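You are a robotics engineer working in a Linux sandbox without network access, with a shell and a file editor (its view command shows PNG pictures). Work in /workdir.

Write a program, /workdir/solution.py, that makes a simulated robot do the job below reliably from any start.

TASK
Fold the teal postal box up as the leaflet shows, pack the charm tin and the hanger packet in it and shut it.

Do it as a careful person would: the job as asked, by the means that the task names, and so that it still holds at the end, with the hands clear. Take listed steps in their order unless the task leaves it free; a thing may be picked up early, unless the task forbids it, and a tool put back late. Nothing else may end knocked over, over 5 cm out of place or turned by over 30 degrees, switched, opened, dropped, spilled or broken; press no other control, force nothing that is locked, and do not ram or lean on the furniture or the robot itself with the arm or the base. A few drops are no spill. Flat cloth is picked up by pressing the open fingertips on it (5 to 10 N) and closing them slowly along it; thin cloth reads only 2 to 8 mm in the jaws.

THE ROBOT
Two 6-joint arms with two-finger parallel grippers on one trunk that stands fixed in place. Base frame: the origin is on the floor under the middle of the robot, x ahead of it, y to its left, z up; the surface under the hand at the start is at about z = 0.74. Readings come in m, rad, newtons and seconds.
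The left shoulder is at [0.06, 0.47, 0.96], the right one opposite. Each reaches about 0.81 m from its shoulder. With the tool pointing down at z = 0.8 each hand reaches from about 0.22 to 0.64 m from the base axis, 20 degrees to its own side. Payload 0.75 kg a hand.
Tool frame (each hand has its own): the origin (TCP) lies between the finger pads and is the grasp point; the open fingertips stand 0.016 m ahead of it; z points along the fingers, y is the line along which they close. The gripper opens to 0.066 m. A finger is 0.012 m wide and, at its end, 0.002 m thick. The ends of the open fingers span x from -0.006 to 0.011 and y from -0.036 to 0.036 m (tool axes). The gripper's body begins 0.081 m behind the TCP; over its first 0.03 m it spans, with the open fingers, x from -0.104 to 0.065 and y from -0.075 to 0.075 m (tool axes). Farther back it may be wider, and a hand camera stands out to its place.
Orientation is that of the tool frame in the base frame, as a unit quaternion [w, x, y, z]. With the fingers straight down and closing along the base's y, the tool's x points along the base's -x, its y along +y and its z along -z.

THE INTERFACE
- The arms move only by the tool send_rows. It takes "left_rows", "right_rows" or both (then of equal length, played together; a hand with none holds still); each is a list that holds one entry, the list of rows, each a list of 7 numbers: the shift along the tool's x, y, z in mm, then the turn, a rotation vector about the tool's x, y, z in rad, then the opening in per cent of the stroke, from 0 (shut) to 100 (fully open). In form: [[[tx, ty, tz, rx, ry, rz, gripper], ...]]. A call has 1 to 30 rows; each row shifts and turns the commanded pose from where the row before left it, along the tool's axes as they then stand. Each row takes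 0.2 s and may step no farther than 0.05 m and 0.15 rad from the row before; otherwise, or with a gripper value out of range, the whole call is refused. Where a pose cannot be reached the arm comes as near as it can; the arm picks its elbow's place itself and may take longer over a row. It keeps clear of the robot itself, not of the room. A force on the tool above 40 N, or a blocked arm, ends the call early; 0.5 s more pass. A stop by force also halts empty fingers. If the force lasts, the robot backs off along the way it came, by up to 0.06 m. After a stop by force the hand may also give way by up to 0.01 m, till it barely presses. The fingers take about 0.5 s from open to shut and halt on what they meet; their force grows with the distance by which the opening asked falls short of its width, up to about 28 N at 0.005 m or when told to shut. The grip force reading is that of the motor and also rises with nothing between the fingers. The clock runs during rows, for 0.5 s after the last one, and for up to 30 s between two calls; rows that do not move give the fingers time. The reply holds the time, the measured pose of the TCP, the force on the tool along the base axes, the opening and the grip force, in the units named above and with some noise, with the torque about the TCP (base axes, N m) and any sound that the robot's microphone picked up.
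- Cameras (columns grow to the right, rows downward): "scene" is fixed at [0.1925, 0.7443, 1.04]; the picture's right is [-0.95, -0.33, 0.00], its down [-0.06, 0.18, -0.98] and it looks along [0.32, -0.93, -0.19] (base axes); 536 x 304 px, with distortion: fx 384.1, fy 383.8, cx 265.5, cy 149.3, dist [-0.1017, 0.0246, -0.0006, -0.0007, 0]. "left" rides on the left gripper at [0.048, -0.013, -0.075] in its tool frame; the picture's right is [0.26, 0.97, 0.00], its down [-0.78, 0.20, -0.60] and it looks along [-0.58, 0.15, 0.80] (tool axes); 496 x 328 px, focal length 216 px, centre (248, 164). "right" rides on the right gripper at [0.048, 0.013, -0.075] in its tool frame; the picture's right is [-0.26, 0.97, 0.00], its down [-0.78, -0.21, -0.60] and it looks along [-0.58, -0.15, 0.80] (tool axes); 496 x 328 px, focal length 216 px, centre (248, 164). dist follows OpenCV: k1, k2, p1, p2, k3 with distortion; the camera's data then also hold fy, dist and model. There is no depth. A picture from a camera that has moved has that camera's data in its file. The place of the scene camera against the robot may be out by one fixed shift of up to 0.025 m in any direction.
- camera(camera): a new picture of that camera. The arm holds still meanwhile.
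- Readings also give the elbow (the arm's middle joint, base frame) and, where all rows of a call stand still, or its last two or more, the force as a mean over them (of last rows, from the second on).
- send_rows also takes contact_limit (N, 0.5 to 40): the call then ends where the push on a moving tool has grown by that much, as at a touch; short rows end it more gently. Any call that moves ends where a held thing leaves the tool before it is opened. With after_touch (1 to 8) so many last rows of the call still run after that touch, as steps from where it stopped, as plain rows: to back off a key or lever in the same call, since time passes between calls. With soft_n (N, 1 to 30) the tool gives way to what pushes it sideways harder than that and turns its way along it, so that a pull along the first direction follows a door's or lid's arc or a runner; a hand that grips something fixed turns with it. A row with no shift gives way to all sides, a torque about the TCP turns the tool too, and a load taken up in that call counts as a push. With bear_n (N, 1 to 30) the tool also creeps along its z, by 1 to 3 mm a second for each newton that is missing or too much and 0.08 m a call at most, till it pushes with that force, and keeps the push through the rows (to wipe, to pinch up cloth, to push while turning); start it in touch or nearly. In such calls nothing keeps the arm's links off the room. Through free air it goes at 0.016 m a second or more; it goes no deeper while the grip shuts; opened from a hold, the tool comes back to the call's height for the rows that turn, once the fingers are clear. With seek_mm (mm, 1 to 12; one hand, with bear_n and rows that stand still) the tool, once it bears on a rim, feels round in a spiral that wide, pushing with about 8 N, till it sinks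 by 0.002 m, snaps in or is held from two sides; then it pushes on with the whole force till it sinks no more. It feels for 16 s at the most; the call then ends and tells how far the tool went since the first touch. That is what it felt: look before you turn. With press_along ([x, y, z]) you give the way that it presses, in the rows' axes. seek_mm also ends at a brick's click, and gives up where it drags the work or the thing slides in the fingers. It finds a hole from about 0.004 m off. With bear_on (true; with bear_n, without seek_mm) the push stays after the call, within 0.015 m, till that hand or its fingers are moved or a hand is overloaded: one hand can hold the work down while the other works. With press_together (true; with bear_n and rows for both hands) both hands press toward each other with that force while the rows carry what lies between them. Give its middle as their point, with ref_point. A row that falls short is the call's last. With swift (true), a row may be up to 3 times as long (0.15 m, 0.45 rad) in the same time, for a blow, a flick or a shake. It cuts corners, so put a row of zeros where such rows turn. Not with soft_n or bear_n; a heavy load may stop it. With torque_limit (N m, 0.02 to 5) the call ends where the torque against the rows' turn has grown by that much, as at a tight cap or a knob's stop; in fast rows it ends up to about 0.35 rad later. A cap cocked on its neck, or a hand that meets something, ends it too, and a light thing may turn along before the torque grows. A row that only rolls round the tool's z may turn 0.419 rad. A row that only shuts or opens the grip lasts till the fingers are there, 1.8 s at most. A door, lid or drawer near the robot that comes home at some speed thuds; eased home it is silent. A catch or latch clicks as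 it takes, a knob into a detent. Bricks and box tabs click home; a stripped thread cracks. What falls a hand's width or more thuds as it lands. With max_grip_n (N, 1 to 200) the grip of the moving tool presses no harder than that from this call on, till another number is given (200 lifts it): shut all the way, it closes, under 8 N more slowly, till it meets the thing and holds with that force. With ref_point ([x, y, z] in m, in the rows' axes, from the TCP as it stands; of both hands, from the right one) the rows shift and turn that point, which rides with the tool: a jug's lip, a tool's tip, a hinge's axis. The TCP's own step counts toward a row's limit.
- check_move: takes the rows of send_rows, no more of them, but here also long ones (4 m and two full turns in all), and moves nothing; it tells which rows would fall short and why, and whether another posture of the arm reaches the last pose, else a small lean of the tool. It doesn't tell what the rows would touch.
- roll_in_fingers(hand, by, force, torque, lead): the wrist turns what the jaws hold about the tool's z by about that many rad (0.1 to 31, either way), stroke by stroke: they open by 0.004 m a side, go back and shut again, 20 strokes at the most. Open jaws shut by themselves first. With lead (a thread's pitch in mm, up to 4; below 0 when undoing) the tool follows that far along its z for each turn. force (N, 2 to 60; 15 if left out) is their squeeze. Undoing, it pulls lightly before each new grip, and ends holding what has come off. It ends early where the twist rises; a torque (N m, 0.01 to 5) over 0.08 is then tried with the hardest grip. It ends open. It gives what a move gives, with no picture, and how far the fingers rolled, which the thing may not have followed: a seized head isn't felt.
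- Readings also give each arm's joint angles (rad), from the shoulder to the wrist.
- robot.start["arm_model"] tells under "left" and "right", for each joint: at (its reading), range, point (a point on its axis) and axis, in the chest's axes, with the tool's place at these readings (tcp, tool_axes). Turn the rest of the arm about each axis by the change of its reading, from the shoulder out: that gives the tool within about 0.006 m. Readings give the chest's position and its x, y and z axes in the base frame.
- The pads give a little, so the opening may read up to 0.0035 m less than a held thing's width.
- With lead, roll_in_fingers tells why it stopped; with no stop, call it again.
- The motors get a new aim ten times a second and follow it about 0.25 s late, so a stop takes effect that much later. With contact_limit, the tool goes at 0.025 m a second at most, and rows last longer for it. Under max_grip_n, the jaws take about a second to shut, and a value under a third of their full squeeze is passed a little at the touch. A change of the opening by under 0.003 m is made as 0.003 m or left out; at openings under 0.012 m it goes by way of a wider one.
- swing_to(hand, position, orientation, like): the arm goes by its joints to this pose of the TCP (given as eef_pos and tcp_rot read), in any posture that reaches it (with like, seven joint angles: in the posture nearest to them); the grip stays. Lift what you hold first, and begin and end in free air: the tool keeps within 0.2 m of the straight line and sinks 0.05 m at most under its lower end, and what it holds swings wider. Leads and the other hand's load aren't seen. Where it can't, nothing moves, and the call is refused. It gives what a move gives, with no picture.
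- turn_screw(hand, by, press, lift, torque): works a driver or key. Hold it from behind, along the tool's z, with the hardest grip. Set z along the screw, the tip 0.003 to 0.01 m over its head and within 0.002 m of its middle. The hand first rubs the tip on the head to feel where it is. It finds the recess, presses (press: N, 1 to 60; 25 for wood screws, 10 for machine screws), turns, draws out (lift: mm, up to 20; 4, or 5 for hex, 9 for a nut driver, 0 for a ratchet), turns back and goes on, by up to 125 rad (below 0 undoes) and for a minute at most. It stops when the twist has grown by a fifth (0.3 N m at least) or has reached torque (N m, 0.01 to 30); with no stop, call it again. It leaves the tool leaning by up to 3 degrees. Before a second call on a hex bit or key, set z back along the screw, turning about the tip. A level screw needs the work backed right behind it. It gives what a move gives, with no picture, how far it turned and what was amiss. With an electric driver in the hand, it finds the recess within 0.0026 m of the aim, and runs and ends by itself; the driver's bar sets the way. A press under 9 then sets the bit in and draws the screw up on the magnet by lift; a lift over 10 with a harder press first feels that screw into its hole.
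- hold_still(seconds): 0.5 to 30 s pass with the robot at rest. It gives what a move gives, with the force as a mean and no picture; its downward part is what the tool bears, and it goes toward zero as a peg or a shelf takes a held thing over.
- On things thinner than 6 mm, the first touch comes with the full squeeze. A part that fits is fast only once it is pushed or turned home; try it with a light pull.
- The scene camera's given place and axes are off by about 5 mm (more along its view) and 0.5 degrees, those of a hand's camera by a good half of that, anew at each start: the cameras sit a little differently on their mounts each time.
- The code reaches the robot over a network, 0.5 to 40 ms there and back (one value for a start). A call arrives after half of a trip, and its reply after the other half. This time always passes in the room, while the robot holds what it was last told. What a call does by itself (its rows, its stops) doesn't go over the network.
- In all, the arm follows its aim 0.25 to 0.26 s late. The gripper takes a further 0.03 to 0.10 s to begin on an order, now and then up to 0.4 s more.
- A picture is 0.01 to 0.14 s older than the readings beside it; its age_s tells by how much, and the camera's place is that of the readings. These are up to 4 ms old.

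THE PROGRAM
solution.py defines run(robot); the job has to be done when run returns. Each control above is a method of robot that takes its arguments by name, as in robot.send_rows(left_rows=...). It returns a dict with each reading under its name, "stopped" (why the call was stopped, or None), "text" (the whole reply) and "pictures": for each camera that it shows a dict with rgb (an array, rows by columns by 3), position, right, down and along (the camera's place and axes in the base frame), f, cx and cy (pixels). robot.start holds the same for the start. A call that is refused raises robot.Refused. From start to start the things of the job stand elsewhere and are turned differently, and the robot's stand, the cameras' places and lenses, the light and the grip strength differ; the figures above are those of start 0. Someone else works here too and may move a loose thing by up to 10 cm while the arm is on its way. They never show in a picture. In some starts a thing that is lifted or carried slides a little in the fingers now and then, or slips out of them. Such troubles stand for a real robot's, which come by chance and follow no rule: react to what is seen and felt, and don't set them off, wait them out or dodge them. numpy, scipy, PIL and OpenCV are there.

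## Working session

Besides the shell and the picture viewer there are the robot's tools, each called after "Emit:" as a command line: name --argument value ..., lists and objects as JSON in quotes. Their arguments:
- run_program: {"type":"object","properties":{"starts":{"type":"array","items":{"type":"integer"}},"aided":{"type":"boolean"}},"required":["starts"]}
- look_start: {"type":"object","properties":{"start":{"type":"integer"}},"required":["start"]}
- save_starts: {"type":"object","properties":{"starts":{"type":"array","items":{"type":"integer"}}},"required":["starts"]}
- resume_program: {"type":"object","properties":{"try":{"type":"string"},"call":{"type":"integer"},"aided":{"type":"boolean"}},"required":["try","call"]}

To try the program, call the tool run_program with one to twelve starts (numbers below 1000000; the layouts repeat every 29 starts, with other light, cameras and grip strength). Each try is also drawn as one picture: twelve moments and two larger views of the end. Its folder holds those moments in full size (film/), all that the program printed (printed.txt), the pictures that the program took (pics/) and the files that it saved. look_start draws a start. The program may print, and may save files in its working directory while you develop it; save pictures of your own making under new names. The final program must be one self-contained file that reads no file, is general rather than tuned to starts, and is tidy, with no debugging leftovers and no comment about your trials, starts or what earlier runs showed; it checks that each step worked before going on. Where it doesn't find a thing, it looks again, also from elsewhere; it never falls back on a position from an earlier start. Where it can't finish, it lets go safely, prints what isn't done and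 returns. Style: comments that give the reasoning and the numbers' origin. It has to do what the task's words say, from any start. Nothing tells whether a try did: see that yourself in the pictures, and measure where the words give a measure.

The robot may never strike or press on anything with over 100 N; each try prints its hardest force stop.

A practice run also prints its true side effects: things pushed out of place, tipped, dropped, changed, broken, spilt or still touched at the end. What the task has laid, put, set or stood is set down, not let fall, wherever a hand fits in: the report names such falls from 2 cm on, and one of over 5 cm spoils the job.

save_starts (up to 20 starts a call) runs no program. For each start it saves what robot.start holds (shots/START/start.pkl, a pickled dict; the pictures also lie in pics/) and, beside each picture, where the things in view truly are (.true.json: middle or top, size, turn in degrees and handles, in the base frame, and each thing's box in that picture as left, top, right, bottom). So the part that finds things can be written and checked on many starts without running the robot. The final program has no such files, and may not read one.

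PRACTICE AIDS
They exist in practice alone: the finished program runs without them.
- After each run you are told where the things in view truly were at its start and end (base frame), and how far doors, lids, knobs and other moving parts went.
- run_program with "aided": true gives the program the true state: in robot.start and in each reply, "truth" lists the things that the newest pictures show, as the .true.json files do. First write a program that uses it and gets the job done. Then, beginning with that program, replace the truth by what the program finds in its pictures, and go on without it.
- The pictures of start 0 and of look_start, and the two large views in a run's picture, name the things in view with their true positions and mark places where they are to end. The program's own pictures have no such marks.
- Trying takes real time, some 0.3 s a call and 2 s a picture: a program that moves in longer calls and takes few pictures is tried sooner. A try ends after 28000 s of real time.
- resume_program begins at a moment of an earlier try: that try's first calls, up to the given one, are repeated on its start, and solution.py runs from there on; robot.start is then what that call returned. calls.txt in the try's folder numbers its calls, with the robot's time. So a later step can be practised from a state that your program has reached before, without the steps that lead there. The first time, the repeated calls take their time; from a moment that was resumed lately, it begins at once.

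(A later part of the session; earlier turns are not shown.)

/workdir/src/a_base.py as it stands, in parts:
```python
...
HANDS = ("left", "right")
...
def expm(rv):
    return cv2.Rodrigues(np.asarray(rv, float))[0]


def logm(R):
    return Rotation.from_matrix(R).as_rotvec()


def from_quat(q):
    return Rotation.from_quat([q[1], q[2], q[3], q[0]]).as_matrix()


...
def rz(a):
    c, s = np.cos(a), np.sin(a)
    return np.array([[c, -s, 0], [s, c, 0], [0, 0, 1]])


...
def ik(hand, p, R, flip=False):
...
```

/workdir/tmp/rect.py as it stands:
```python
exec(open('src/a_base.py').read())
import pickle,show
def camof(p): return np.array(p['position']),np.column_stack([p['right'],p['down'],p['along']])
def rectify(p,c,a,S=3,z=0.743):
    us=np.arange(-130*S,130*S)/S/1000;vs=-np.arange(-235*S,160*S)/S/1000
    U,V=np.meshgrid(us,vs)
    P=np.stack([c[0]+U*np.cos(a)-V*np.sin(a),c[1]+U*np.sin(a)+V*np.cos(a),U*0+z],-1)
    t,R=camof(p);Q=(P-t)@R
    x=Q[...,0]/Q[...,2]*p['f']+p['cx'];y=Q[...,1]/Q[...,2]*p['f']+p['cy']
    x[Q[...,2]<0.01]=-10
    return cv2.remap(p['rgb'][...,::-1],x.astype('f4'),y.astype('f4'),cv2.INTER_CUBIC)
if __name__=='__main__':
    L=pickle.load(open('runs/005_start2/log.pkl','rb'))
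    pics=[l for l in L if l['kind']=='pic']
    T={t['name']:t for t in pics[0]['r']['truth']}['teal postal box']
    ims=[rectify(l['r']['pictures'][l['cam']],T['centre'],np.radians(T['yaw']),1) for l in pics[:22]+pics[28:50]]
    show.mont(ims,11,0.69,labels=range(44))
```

View /workdir/tmp/m.png

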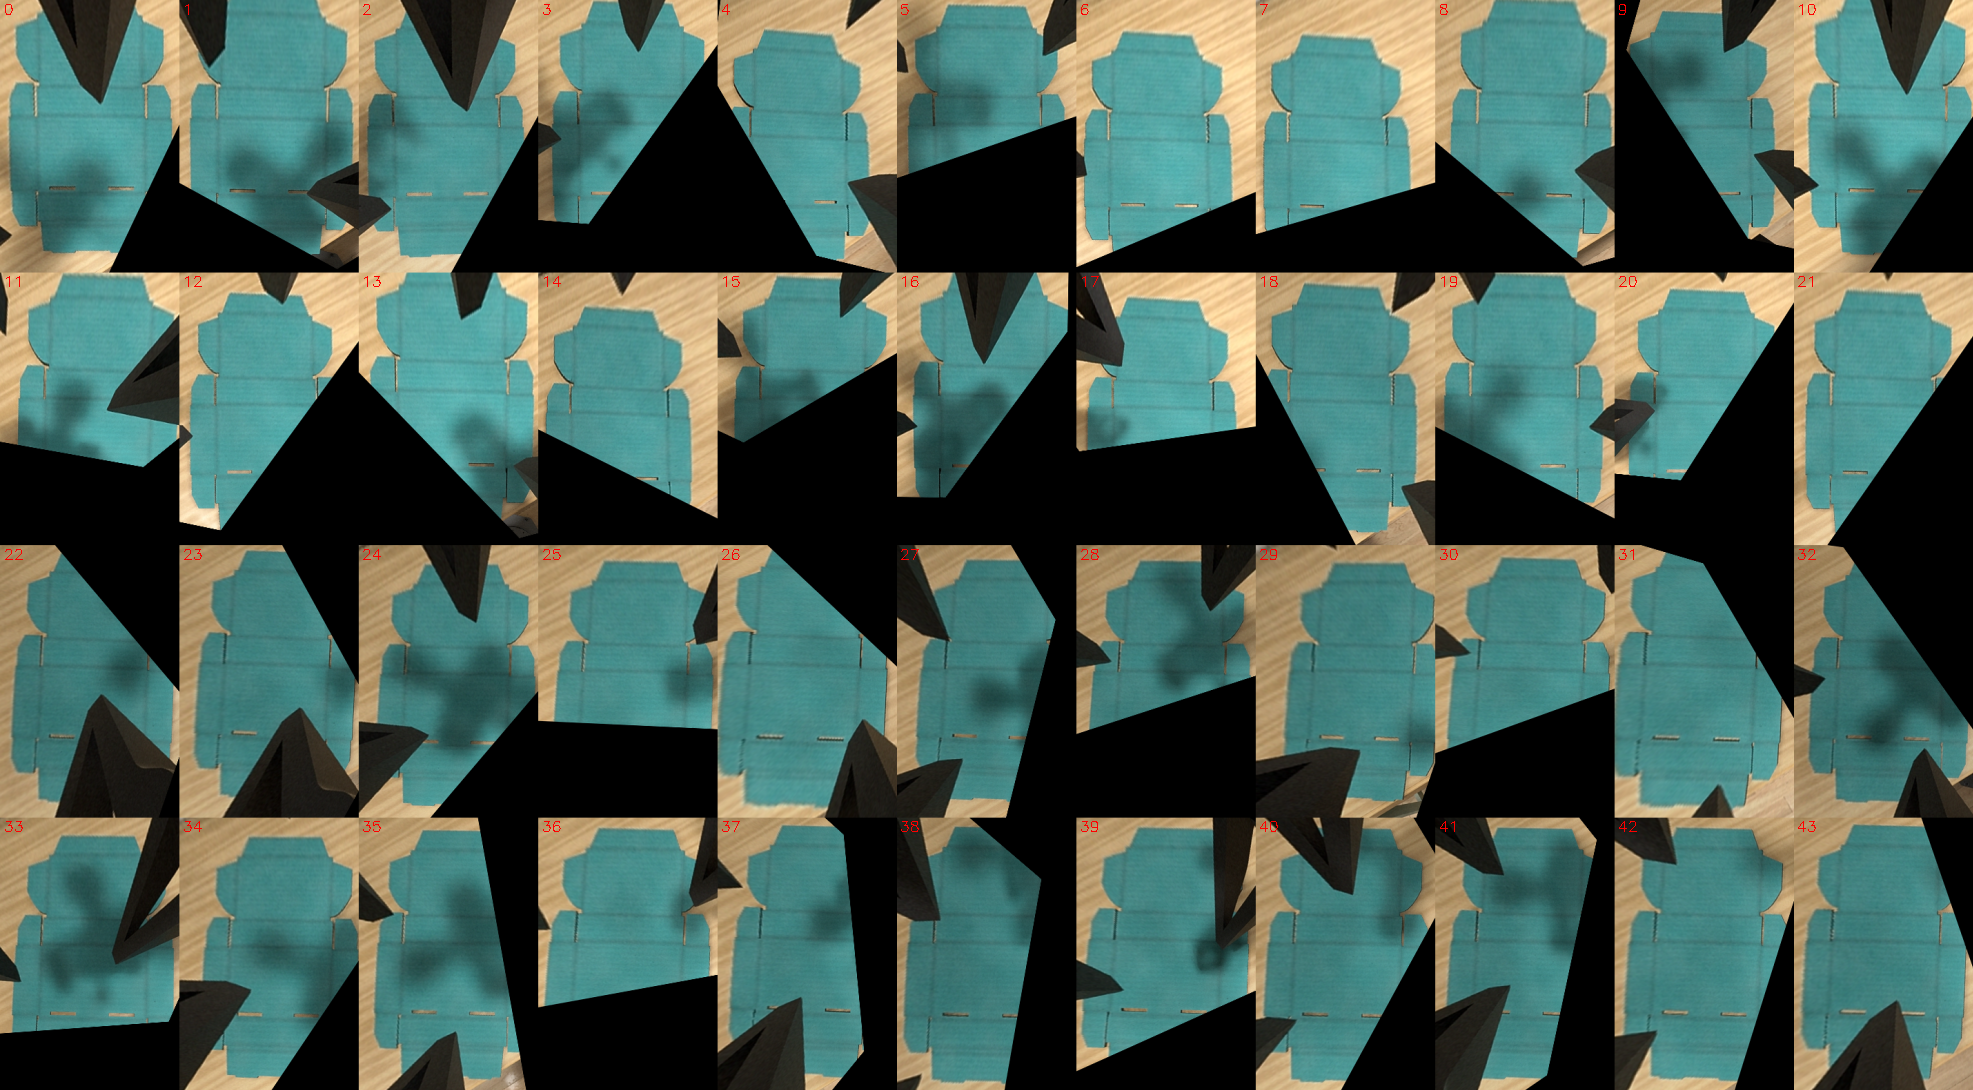

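```bash
cd /workdir; cat > tmp/fit0.py <<'E'
exec(open('tmp/rect.py').read().split("if __name__")[0])
HALF=[(0,-137),(25,-137),(25,-139.5),(60,-139.5),(60,-137),(71,-137),(71,-100),(76,-93),(76,-54),(79,-54),(79,-99),(100,-99),(113,-80),(115.5,-51),(115.5,51),(113,78),(100,95),(79,95),(79,54),(76,54),(76,93),(73,97),(90,108),(102,130),(105,170),(72,185),(72,191),(66,191),(55,222),(0,222)]
import os
if os.path.exists('tmp/half.txt'): HALF=eval(open('tmp/half.txt').read())
def outline(H):
    H=np.array(H,float);return np.vstack([H,H[-2:0:-1]*[-1,1]])/1000
def samples(poly,step=0.004):
    P=[];N=[]
    for a,b in zip(poly,np.roll(poly,-1,0)):
        L=np.linalg.norm(b-a)
        if L<0.006: continue
        n=int(L/step)
        d=(b-a)/L
        for t in (np.arange(n)+.5)/n: P.append(a+(b-a)*t);N.append([d[1],-d[0]])
    P=np.array(P);N=np.array(N)
    keep=~((abs(P[:,0])>0.070)&(abs(P[:,0])<0.082)&(abs(P[:,1])>0.05)&(abs(P[:,1])<0.1))
    return P[keep],N[keep]
def teal(rgb):
    f=cv2.GaussianBlur(rgb.astype('f4'),(0,0),0.6)
    return (f[...,1]+f[...,2]*0.5-1.5*f[...,0])/(f.sum(-1)+30), f.max(-1)
def proj(P,t,R,p):
    Q=(P-t)@R
    z=np.maximum(Q[:,2],1e-3)
    return np.column_stack([Q[:,0]/z*p['f']+p['cx'],Q[:,1]/z*p['f']+p['cy']])
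def samp(im,xy): return ndimage.map_coordinates(im,[xy[...,1],xy[...,0]],order=1,cval=np.nan)
def fit(p,c,a,t,R):
    S,V=teal(p['rgb'])
    P2,N2=samples(outline(HALF));Rb=rz(a)
    P=np.c_[P2,P2[:,0]*0]@Rb.T+[c[0],c[1],0.7428];N=np.c_[N2,N2[:,0]*0]@Rb.T
    t0,R0=t,R
    for it,rng in enumerate([25,20,14,10,6,4,3,3]):
        xy=proj(P,t,R,p);tn=proj(P+np.cross(Z,N)*0.001,t,R,p)-xy;n=np.c_[tn[:,1],-tn[:,0]];n/=np.linalg.norm(n,axis=1)[:,None]+1e-12
        n*=np.sign(((proj(P+N*0.001,t,R,p)-xy)*n).sum(1))[:,None]
        ks=np.arange(-rng-2,rng+2.01,0.25)
        pts=xy[:,None]+n[:,None]*ks[None,:,None]
        s=samp(S,pts);v=samp(V,pts)
        gr=s[:,:-12]-s[:,12:]
        gr[np.minimum(v[:,:-12],v[:,12:])<55]=0;gr=np.nan_to_num(gr)
        gr[s[:,12:]>-0.02]=0
        j=gr.argmax(1);ok=gr.max(1)>0.2
        d=np.zeros(len(P))
        for i in np.where(ok)[0]:
            seg=s[i,j[i]:j[i]+13];f=(seg-seg[-1])/(seg[0]-seg[-1]);d[i]=ks[j[i]]+0.25*(np.clip(f,0,1).sum()-0.5)
        tgt=xy+n*d[:,None]
        def res(x):
            r=((proj(P[ok],t+x[:3],expm(x[3:])@R,p)-tgt[ok])*n[ok]).sum(1)
            return np.r_[r,(t+x[:3]-t0)/0.02,logm(expm(x[3:])@R@R0.T)/0.1]
        o=least_squares(res,np.zeros(6),loss='cauchy',f_scale=max(0.5,rng/6),x_scale=0.01)
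        t=t+o.x[:3];R=expm(o.x[3:])@R
    r=o.fun[:-6]
    cov=np.linalg.inv(o.jac.T@o.jac)
    return t,R,ok.sum(),np.median(abs(r)),cov
if __name__=='__main__':
    out=[];ims=[]
    for run in ['005_start2','005_start10','005_start6']:
        L=pickle.load(open(f'runs/{run}/log.pkl','rb'))
        pics=[l for l in L if l['kind']=='pic']
        T={t['name']:t for t in pics[0]['r']['truth']}['teal postal box']
        c,a=T['centre'],np.radians(T['yaw'])
        for l in pics[:23]+pics[28:51]:
            p=dict(l['r']['pictures'][l['cam']]);t0,R0=camof(p)
            t,R,n,e,cov=fit(p,c,a,t0,R0)
            out.append((run,l['cam'],l['state'],l['cmd'],t0,R0,t,R,n,e,cov))
            p.update(position=t,right=R[:,0],down=R[:,1],along=R[:,2])
            if e<0.7 and n>70: 
                im=rectify(p,c,a,4).astype('f4');im[(im.max(-1)<55)]=np.nan;ims.append(im[::1,::1].astype('f2'))
    print(len(ims),np.median([o[9] for o in out]))
    pickle.dump(out,open('tmp/fits.pkl','wb'))
    M=np.zeros(ims[0].shape,'f4')
    for y in range(0,M.shape[0],100): M[y:y+100]=np.nan_to_num(np.nanmedian(np.array([i[y:y+100] for i in ims],'f4'),0))
    cv2.imwrite('tmp/avg.png',M.astype('u1'))
E
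cat > tmp/grid.py <<'E'
exec(open('tmp/fit0.py').read().split("if __name__")[0])
M=cv2.imread('tmp/avg.png').astype('f4');M=((M+M[:,::-1])/2).astype('u1')[:,520:]
M=cv2.resize(M,None,fx=2,fy=2,interpolation=cv2.INTER_CUBIC)
for u in range(0,130,10):
    for v in range(-150,235,10):
        cv2.circle(M,(u*8,(235-v)*8),2,(0,0,255),-1)
for v in range(-150,235,10): cv2.putText(M,str(v),(4,(235-v)*8),0,0.5,(0,0,0),1)
for v in (225,5):
  for u in range(10,130,10): cv2.putText(M,str(u),(u*8,(235-v)*8),0,0.5,(0,0,0),1)
cv2.polylines(M,[np.array([(u*8,(235-v)*8) for u,v in HALF]).astype(int)],False,(255,0,255),1)
h=M.shape[0]//2
cv2.imwrite('tmp/m.png',cv2.resize(np.hstack([M[:h],M[h:2*h]]),None,fx=0.9,fy=0.9,interpolation=cv2.INTER_AREA))
E
time python3 tmp/fit0.py 2>&1 | grep -v Warn; python3 tmp/grid.py
```

```text
138 0.22244751879619062
real	1m6.178s
user	1m2.307s
sys	0m5.558s
Traceback (most recent call last):
  File "/workdir/tmp/grid.py", line 1, in <module>
    exec(open('tmp/fit0.py').read().split("if __name__")[0])
    ~~~~^^^^^^^^^^^^^^^^^^^^^^^^^^^^^^^^^^^^^^^^^^^^^^^^^^^^
  File "<string>", line 1
    exec(open('tmp/rect.py').read().split("
                                          ^
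SyntaxError: unterminated string literal (detected at line 1)
```

View /workdir/tmp/m.png

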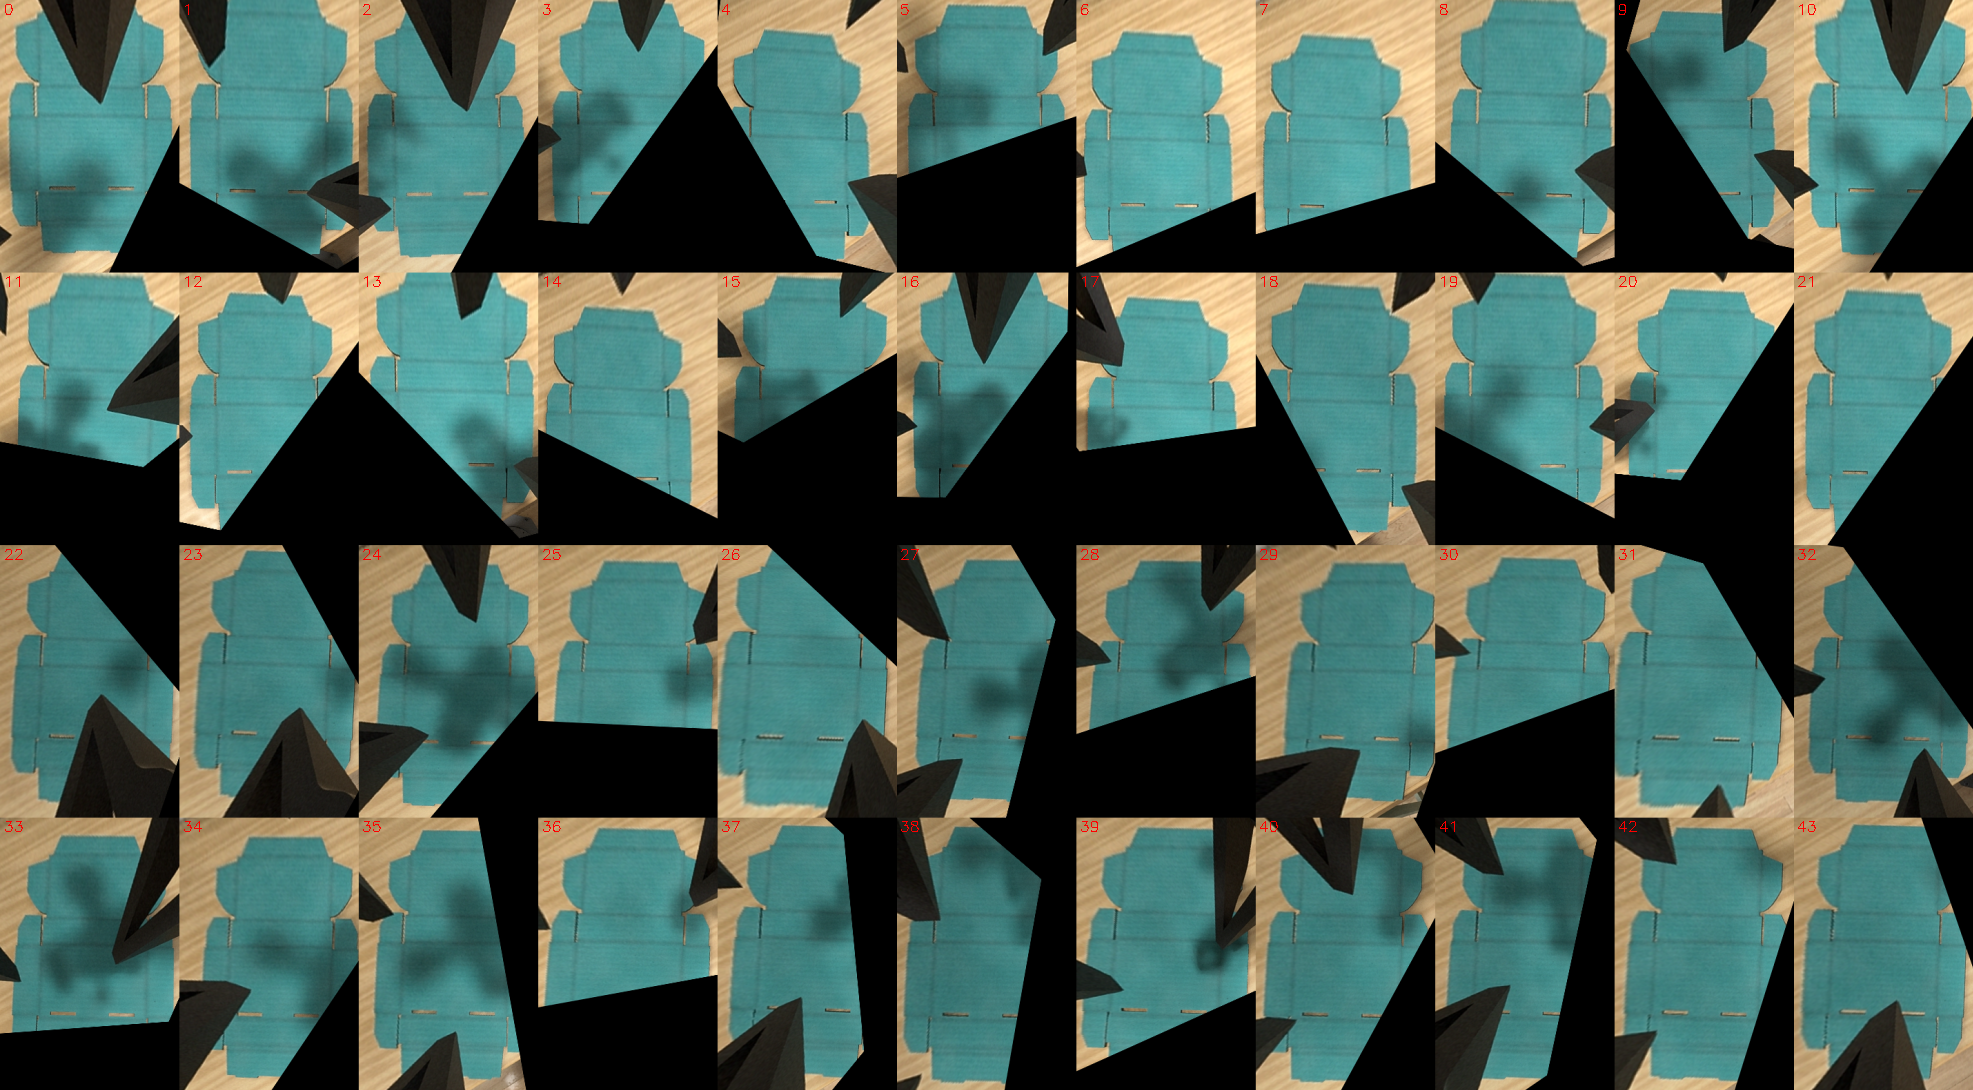

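```bash
cd /workdir; sed -i '1s/.*/import sys;sys.path[:0]=[".","tmp"]\nfrom fit0 import */' tmp/grid.py; sed -i '1s/.*/import sys;sys.path[:0]=[".","tmp"]\nfrom rect import */' tmp/fit0.py; python3 tmp/grid.py
```

```text
(no output)
```

View /workdir/tmp/m.png

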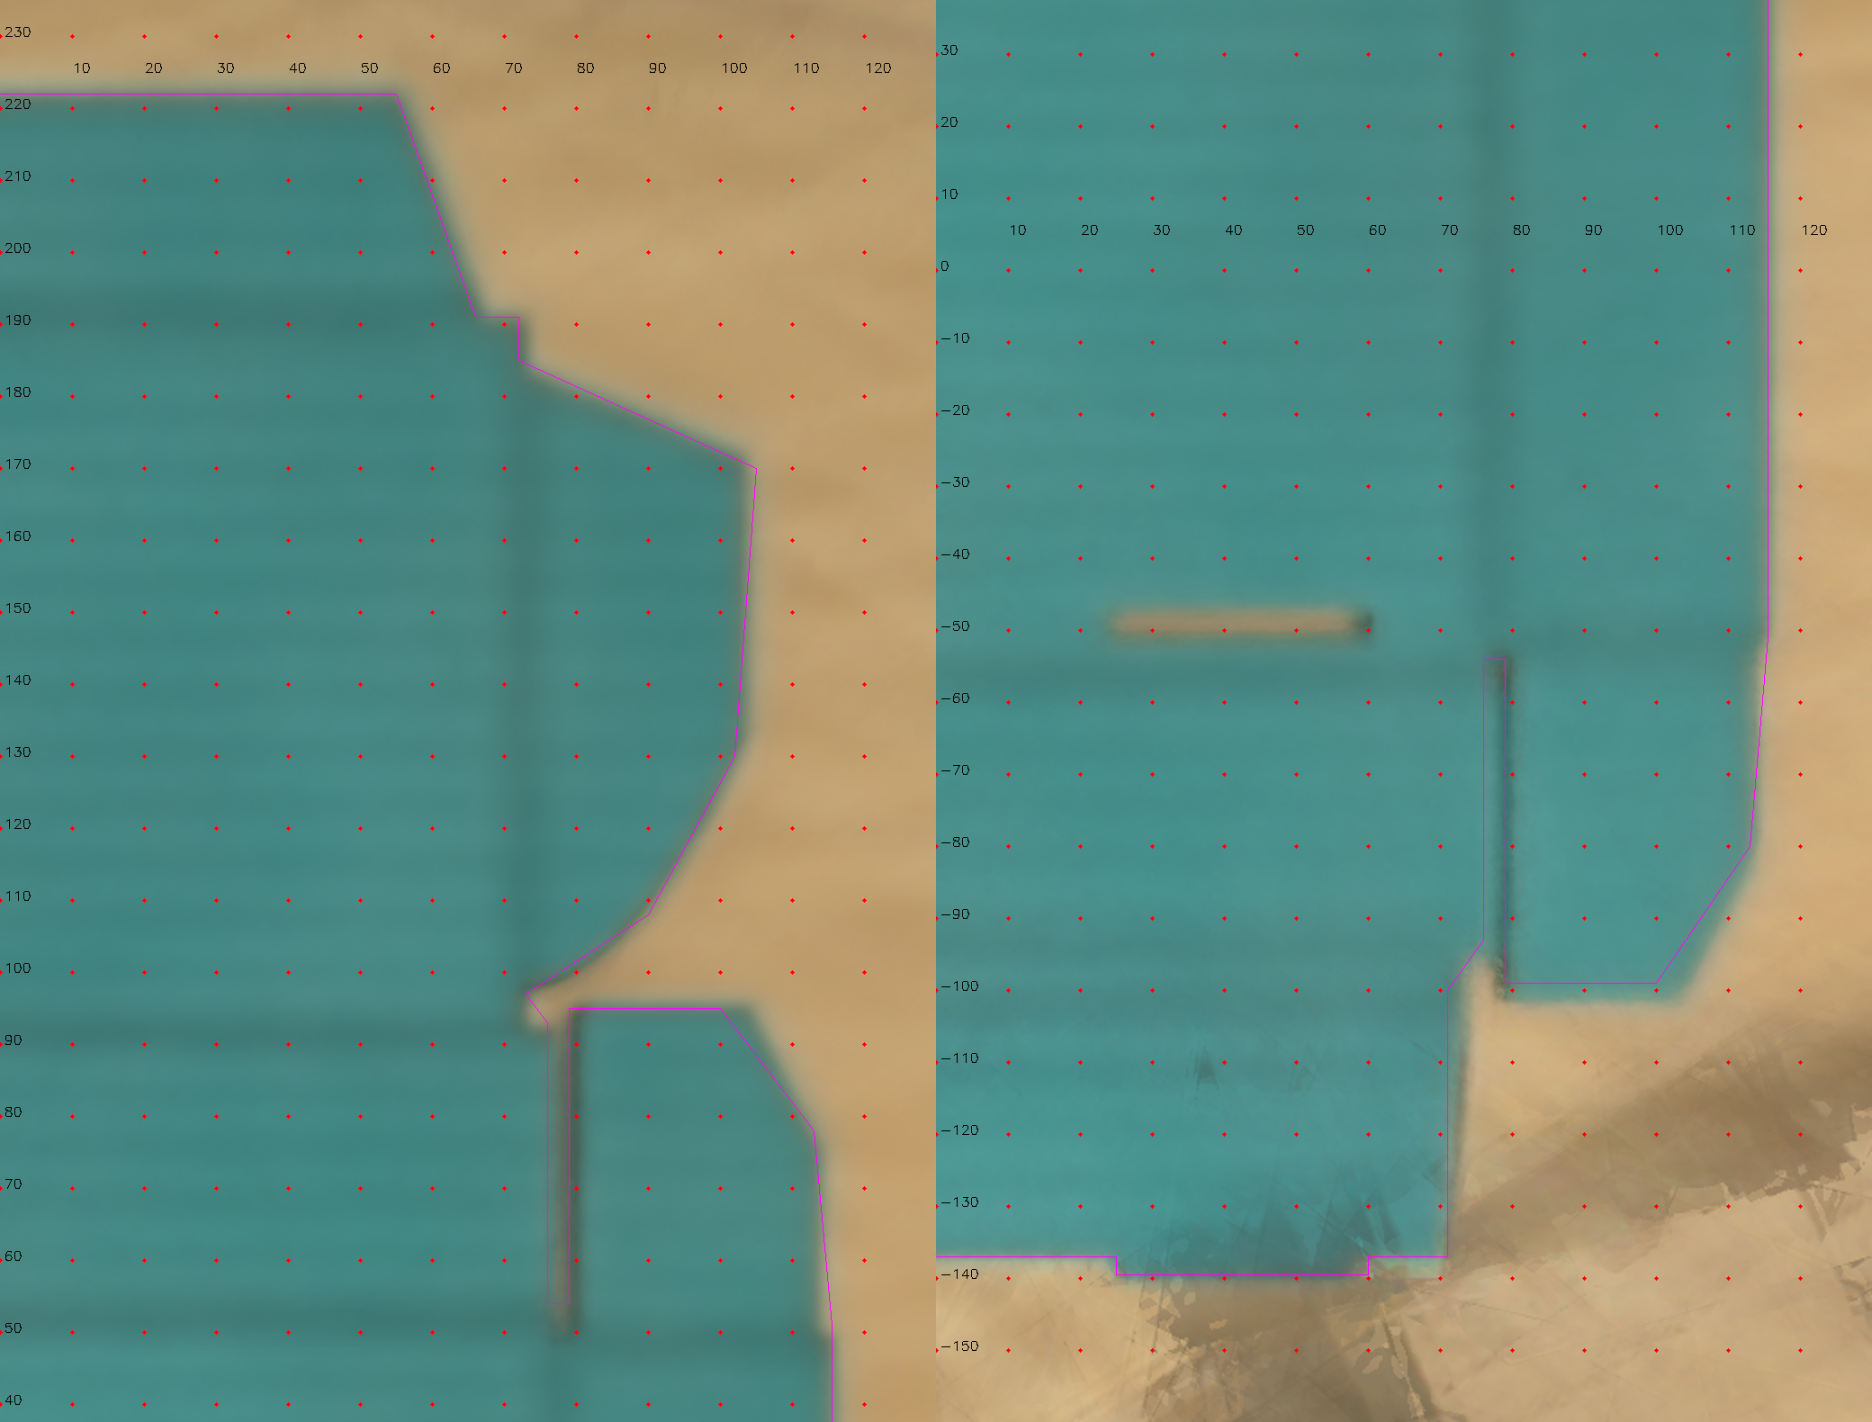

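```bash
cd /workdir; echo "[(0,-136),(26,-136),(27,-139),(58,-139),(59,-136),(71,-136),(74,-100),(76,-93),(76,-54),(79.3,-54),(79.3,-100),(104,-100),(113.8,-81),(113.8,-51),(115.5,-51),(115.5,51),(113.8,51),(113.8,78),(104,97),(79.3,97),(79.3,54),(76,54),(76,93),(72,93),(72,97),(80,101.5),(89.5,109.5),(103.7,133),(103.7,169.5),(72,183.5),(72,191),(66.5,191),(55.5,221.3),(0,221.3)]" > tmp/half.txt; python3 tmp/fit0.py 2>&1 | grep -v Warn; python3 tmp/grid.py
cat > tmp/kin.py <<'E'
exec(open('src/a_base.py').read())
import pickle
np.set_printoptions(precision=1,suppress=True,linewidth=200)
F=pickle.load(open('tmp/fits.pkl','rb'))
for run in ['005_start2']:
  for h in HANDS:
    for (r,c,st,cmd,t0,R0,t,R,n,e,cov) in F:
        if r!=run or c!=h: continue
        p=np.array(st[h+'_eef_pos']);Rt=from_quat(st[h+'_tcp_rot'])
        dR=R@R0.T; ptrue=t+dR@(p-t0)
        q=np.delete(st[h+'_joint angles'],2)
        print(h[0],n,'%.2f'%e,'tcp err',(ptrue-p)*1000,'rot',np.degrees(logm(dR)),'tool',np.degrees(Rt.T@logm(dR)),'dq',np.degrees(ik(h,ptrue,dR@Rt)[0]-q),'q',q,'lag',np.degrees(q-ik(h,*cmd[h])[0]))
E
python3 tmp/kin.py
```

```text
138 0.1965691054323826
l 172 0.19 tcp err [4.7 3.1 3.4] rot [ 0.9  2.9 -0. ] tool [-1.7  2.5 -0.2] dq [-1.8  1.  -2.5  3.1  3.5 -3. ] q [ 1.1  0.2  1.6 -0.1  1.   1.4] lag [-0.  -0.4  0.2  0.2  0.5 -0.1]
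l 165 0.20 tcp err [5.  3.6 1.2] rot [0.5 2.6 0.7] tool [ 2.4  1.4 -0.3] dq [-1.6  0.3 -1.7  3.1  1.7 -3. ] q [ 1.2  0.5  1.5 -0.5  1.1  0.1] lag [-0.2 -0.2 -0.2  0.1  0.5  0.2]
l 159 0.28 tcp err [3.7 7.9 1.6] rot [-2.4  1.7 -1. ] tool [1.7 2.5 0.7] dq [-2.1 -0.4  1.   3.5  0.4 -4.2] q [0.8 0.5 1.4 0.3 1.2 0.9] lag [-0.   1.3 -0.6 -0.1  0.5 -0.4]
l 116 0.28 tcp err [1.3 4.8 3.1] rot [0.8 1.7 0.7] tool [-1.1  1.4 -0.9] dq [-0.7  0.1 -1.4  1.2  3.  -0.7] q [ 0.9  0.6  1.4 -0.1  0.7  1. ] lag [ 0.1 -0.5 -0.5  0.2  0.6  0.2]
l 156 0.17 tcp err [ 7.5 -1.5  6.6] rot [-2.4  0.8  0.1] tool [-0.2 -2.4 -0.7] dq [-1.2  0.5 -1.2  3.1  2.  -2.4] q [ 0.6  0.5  1.8  1.   0.6 -2. ] lag [ 0.1 -0.3 -0.   0.3 -0.1 -0.1]
l 137 0.21 tcp err [3.9 3.1 3.4] rot [-0.2  2.1 -0.3] tool [ 1.2  1.7 -0.2] dq [-1.2  0.8 -2.3  2.2  2.6 -1.7] q [0.9 0.7 1.1 0.  1.1 0.3] lag [-0.2 -0.5  0.6  0.2 -0.3 -0.5]
l 192 0.18 tcp err [9.7 0.8 4.8] rot [-2.8  0.5 -0. ] tool [ 2.8 -0.6  0.1] dq [-1.6  1.3 -1.6  2.7  2.1 -2.4] q [ 0.4  0.3  1.8  0.8  1.  -0.4] lag [ 0.3  1.3 -1.2 -0.3 -0.1  1. ]
l 178 0.19 tcp err [6.2 1.3 8.1] rot [-2.2  0.   0.3] tool [ 1.7 -1.5 -0.3] dq [-1.4  0.  -0.7  2.3  1.5 -1.9] q [ 0.4  0.2  2.   0.9  0.8 -0.8] lag [ 0.   1.  -0.4  0.3  0.2  0. ]
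l 174 0.21 tcp err [8.2 5.3 1.1] rot [0.2 1.8 1.1] tool [ 1.3  1.  -1.4] dq [-1.9  0.2 -1.2  4.5  1.1 -4.3] q [ 1.   0.2  2.  -0.5  0.5 -0. ] lag [ 0.  -0.6  0.5  0.5  0.2 -0.3]
l 117 0.18 tcp err [1.3 0.9 3.3] rot [-2.2  1.6 -0.5] tool [ 1.1 -2.6  0. ] dq [-1.2 -0.2  0.4  3.4  0.  -2.3] q [ 0.8  0.9  0.9  0.3  1.2 -1.1] lag [ 0.  -0.8  1.1 -0.3 -0.5  0.3]
l 158 0.20 tcp err [6.4 6.9 0.3] rot [1.4 2.2 0.9] tool [-1.9  1.9 -0.5] dq [-1.6  0.3 -1.4  3.   2.4 -3.2] q [ 1.2  0.5  1.6 -0.5  0.9  1.6] lag [-0.2  1.1  0.1  0.1 -0.3 -0.1]
l 118 0.18 tcp err [6.1 7.7 1.7] rot [0.8 1.  1.6] tool [-0.4  1.6 -1.2] dq [-1.1 -0.2 -0.7  2.4  1.8 -2. ] q [ 1.   0.5  1.7 -0.6  0.5  0.5] lag [ 0.1 -0.6 -0.3  0.4  0.5 -0.1]
l 160 0.27 tcp err [9.5 4.3 3.1] rot [-2.5  1.2 -0.4] tool [ 2.2  1.7 -0.4] dq [-2.   1.3 -1.7  2.9  2.6 -2.7] q [0.5 0.4 1.6 0.8 0.9 0.3] lag [-0.   1.3 -0.  -0.1  0.4 -0. ]
l 151 0.22 tcp err [5.1 4.3 0.6] rot [0.9 2.5 0.7] tool [ 2.5  1.  -0.3] dq [-1.4  0.3 -1.5  3.2  1.6 -3.1] q [ 1.3  0.6  1.4 -0.6  1.  -0.1] lag [-0.1 -0.5  0.3  0.1  0.1  0. ]
l 171 0.18 tcp err [ 6.8 -0.5  7.9] rot [-2.3  0.2  0.3] tool [ 0.3 -2.2 -0.5] dq [-1.2  0.1 -0.8  2.6  1.6 -2.1] q [ 0.6  0.3  2.   1.   0.7 -1.6] lag [ 0.2  0.2 -0.7 -0.5  0.2  0.6]
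l 116 0.24 tcp err [6.3 6.2 2.7] rot [0.7 1.8 1.5] tool [-0.9  1.6 -1.6] dq [-1.   0.2 -1.7  1.9  3.1 -1.1] q [ 0.9  0.7  1.4 -0.2  0.5  0.7] lag [-0.  -0.4  0.1  1.1  0.4 -0.7]
l 99 0.20 tcp err [ 6.  10.6 -1.5] rot [0.4 1.5 0.5] tool [-0.7  1.5 -0.5] dq [-1.7 -0.3  0.3  2.1  0.4 -2.5] q [ 1.   0.6  1.5 -0.4  0.7  1.3] lag [-0.1  1.6 -0.9  0.6  0.5 -0.9]
l 131 0.16 tcp err [7.5 1.  7.3] rot [-1.8  0.6  0.2] tool [ 1.5 -1.  -0.5] dq [-1.2  0.3 -1.2  1.9  1.7 -1.3] q [ 0.6  0.5  1.6  0.8  0.8 -0.7] lag [ 0.1 -0.4  0.3 -0.2 -0.1  0.8]
l 178 0.18 tcp err [5.7 0.2 3.8] rot [-1.6  1.9 -0.2] tool [ 1.2 -2.  -0.9] dq [-1.8  0.5 -1.3  4.2  2.1 -3.8] q [ 0.8  0.2  1.9  0.4  0.6 -1.3] lag [-0.1  1.1 -0.6  0.6  0.3  0.1]
l 162 0.20 tcp err [4.1 3.8 1.8] rot [-0.6  2.2 -0.2] tool [ 2.3  0.1 -0.5] dq [-1.7  0.1 -0.9  3.5  1.3 -3.3] q [ 1.   0.3  1.6 -0.1  0.9 -0.3] lag [-0.  -0.7  0.6  0.2 -0.1 -0.1]
l 107 0.24 tcp err [5.4 3.9 6. ] rot [-0.7  0.6  0.5] tool [ 0.5  0.3 -0.9] dq [-1.1 -0.3 -0.6  0.2  1.4  0.2] q [0.7 0.5 1.7 0.9 0.5 0.1] lag [ 0.2 -0.4 -0.7 -0.9  0.5  0.8]
l 167 0.22 tcp err [9.5 3.7 4.6] rot [-1.5  1.5  0.1] tool [ 1.1  1.2 -1.4] dq [-2.5  0.7 -1.6  2.2  3.2 -2.1] q [0.6 0.  2.2 0.9 0.4 0. ] lag [ 0.1  0.8 -0.5  0.7  0.1 -0.2]
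l 166 0.23 tcp err [9.4 3.8 5. ] rot [-1.4  1.5  0.1] tool [ 1.1  1.2 -1.4] dq [-2.5  0.7 -1.8  1.8  3.4 -1.7] q [0.6 0.  2.2 0.9 0.4 0. ] lag [-0.1  0.6 -0.2  0.7  0.1 -0.4]
r 131 0.17 tcp err [-4.1  6.4 -2.3] rot [ 0.3 -1.8  1.9] tool [ 1.5 -0.7 -2. ] dq [ 1.  -0.1  1.1 -1.4 -2.5  0.2] q [ 0.9  0.4  1.6 -0.2  0.7 -0.9] lag [-0.2 -0.4  0.3  0.5  0.6 -0.2]
r 152 0.13 tcp err [-4.   9.7  0. ] rot [ 0.  -1.6  2.1] tool [ 1.  -0.9 -2.3] dq [ 1.4  0.4 -0.  -2.7 -1.3  1.4] q [ 0.9  0.2  1.9 -0.3  0.5 -0.5] lag [-0.2  1.  -0.7  0.9  0.7 -0.8]
r 158 0.30 tcp err [ 2.   2.3 -0.4] rot [ 0.6 -2.5  1.5] tool [ 0.6 -2.6 -1.4] dq [ 0.6 -0.8  1.9 -2.1 -2.8  0.1] q [ 1.1  0.7  1.1 -0.2  1.3  0.6] lag [-0.3 -0.1 -0.3  0.   0.3 -0.3]
r 146 0.16 tcp err [-1.5  5.   1. ] rot [-0.4 -2.1  1.8] tool [-0.9 -0.9 -2.5] dq [ 0.9  0.2 -0.  -3.4 -0.8  1.4] q [ 1.   0.3  1.9 -0.3  0.4  1.6] lag [-0.   0.9 -0.4  1.6  0.3 -1.4]
r 153 0.13 tcp err [-5.1  6.5 -3.9] rot [-0.5 -0.9  2.1] tool [-0.6  0.1 -2.3] dq [ 1.1  0.7 -0.3 -0.1 -0.4 -1.5] q [ 0.6  0.4  1.9  0.9  0.6 -2.1] lag [ 0.1 -0.5  0.5  0.6  0.2  0.3]
r 105 0.12 tcp err [0.  7.6 1.3] rot [ 0.2 -1.5  2.3] tool [ 0.1 -1.2 -2.4] dq [ 0.5  0.5 -0.9 -0.7 -0.7 -1.5] q [ 1.1  0.5  1.6 -0.2  0.6  0.2] lag [-0.  -0.4  0.1  0.8  0.1 -0.6]
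r 129 0.23 tcp err [0.4 5.  0.7] rot [-0.4 -2.2  1.9] tool [-0.1 -1.7 -2.3] dq [ 0.8  0.2 -0.1 -2.4 -1.   0.1] q [ 0.9  0.6  1.4 -0.1  0.8  1. ] lag [-0.  -0.3  0.1  0.6  0.3 -0.8]
r 229 0.19 tcp err [0.9 6.9 1.6] rot [ 0.8 -2.   2.1] tool [ 0.3 -2.5 -1.7] dq [ 0.7  0.2  0.2 -2.6 -1.6  0.8] q [ 1.3  0.2  1.8 -0.6  0.9  0.7] lag [-0.1  0.5 -0.3  0.6 -0.1 -0.1]
r 159 0.17 tcp err [ 1.   4.3 -1.9] rot [-0.2 -2.2  2. ] tool [-0.5 -1.3 -2.7] dq [ 0.6  0.4  0.3 -1.8 -2.1 -0.4] q [0.8 0.1 2.  0.  0.4 0.7] lag [-0.2  0.5 -0.6  0.8  0.8 -1.2]
r 167 0.15 tcp err [-5.2  5.4 -4.1] rot [-0.7 -0.8  2. ] tool [-0.9  0.5 -2. ] dq [ 1.1  0.6 -0.4 -0.8 -0.2 -0.6] q [ 0.6  0.4  1.9  1.   0.7 -2. ] lag [ 0.2 -0.3  0.2  0.4  0.2  0.3]
r 135 0.23 tcp err [-1.7  5.2 -1.5] rot [ 0.4 -1.6  1.8] tool [ 1.6 -0.3 -1.8] dq [ 0.8 -0.1  0.6 -1.2 -1.9 -0.4] q [ 1.   0.6  1.3 -0.1  1.1 -0.8] lag [-0.1 -0.2  0.1  0.6 -0.  -0.3]
r 146 0.17 tcp err [-0.4  4.5 -1. ] rot [-0.7 -2.2  1.4] tool [ 0.1 -1.7 -2.1] dq [ 0.9  0.4 -0.4 -2.5 -0.7  0.4] q [1.  0.7 1.2 0.1 0.9 1.2] lag [-0.1 -0.2 -0.9  0.5  1.  -0.4]
r 174 0.22 tcp err [2.3 2.7 0.2] rot [ 0.8 -2.5  1.6] tool [ 0.5 -2.8 -1.2] dq [ 0.5 -0.7  1.7 -2.3 -2.8  0.3] q [ 1.1  0.4  1.4 -0.3  1.2  0.6] lag [-0.2  1.7 -1.4  0.6  0.6 -0.2]
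r 143 0.16 tcp err [ 0.2  5.8 -1.4] rot [ 0.2 -1.9  1.5] tool [ 1.6 -0.6 -1.7] dq [ 0.7  0.3 -0.1 -1.4 -1.4 -0.4] q [ 1.   0.6  1.2 -0.   1.2 -0.4] lag [ 0.  -0.4  0.2  0.   0.4 -0.1]
r 144 0.17 tcp err [-0.7  3.5 -3. ] rot [-0.7 -2.   1.8] tool [ 0.1 -0.7 -2.7] dq [ 0.8  0.5 -0.  -0.8 -1.4 -1.4] q [0.7 0.3 1.9 0.6 0.4 0.4] lag [ 0.3  1.1 -0.6 -0.1  0.7  0.4]
r 121 0.14 tcp err [-2.1  7.9 -1.1] rot [-0.  -1.5  2.2] tool [ 0.3 -0.7 -2.5] dq [ 0.8  0.6 -0.5 -0.3 -1.  -1.5] q [ 0.8  0.5  1.7  0.2  0.5 -0.7] lag [ 0.  -0.4  0.  -0.   0.8  1. ]
r 104 0.10 tcp err [-0.9  5.5 -4.5] rot [-0.6 -1.6  1.1] tool [ 1.1  0.4 -1.7] dq [ 0.9  0.6 -0.5 -1.1 -1.1 -0.4] q [ 0.7  0.6  1.4  0.6  1.  -0.7] lag [ 0.  -0.6  0.6 -0.  -0.   0.2]
r 134 0.17 tcp err [-2.   4.1 -4.2] rot [-0.5 -2.   1.8] tool [ 0.4 -0.6 -2.7] dq [ 0.9  0.6 -0.2 -0.1 -1.3 -1.9] q [ 0.8  0.5  1.8  0.9  0.5 -0. ] lag [-0.2  1.2 -0.5  0.3  0.7 -0.3]
r 154 0.25 tcp err [-1.2  3.1 -5.1] rot [-0.  -2.2  1.3] tool [ 1.1 -0.9 -2.2] dq [ 0.7 -0.1  1.  -0.8 -2.4 -1.3] q [ 0.7  0.5  1.5  0.5  1.  -0.3] lag [ 0.   0.9  0.6  0.9 -0.   0.1]
r 120 0.16 tcp err [-1.9  7.8 -1.8] rot [-0.3 -2.2  1.3] tool [ 1.5 -0.7 -1.9] dq [ 1.3  0.3 -0.1 -2.2 -1.6  0.9] q [ 0.8  0.6  1.4  0.1  0.9 -0.3] lag [-0.1 -0.4  0.4  1.   0.6 -0.1]
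r 178 0.18 tcp err [-0.9  4.  -3.7] rot [-0.1 -2.   1.6] tool [ 0.9 -0.7 -2.3] dq [ 0.9  0.2  0.6 -0.6 -2.1 -1.3] q [ 0.7  0.2  1.8  0.4  0.8 -0.5] lag [-0.1  1.5 -1.   0.4  0.6 -0.1]
r 184 0.14 tcp err [-1.7  5.7 -2.3] rot [-0.4 -1.5  1.6] tool [ 0.8  0.  -2.1] dq [ 1.1  0.3  0.1 -0.9 -1.2 -0.5] q [ 0.7  0.2  1.8  0.3  0.8 -1. ] lag [-0.1 -0.3  0.4  0.8  0.   0.1]
r 184 0.15 tcp err [-1.5  5.5 -2.3] rot [-0.4 -1.5  1.7] tool [ 0.8  0.1 -2.2] dq [ 1.   0.3  0.2 -1.  -1.4 -0.6] q [ 0.7  0.2  1.8  0.3  0.8 -1. ] lag [-0.1 -0.3  0.3  0.5  0.1  0.1]
```

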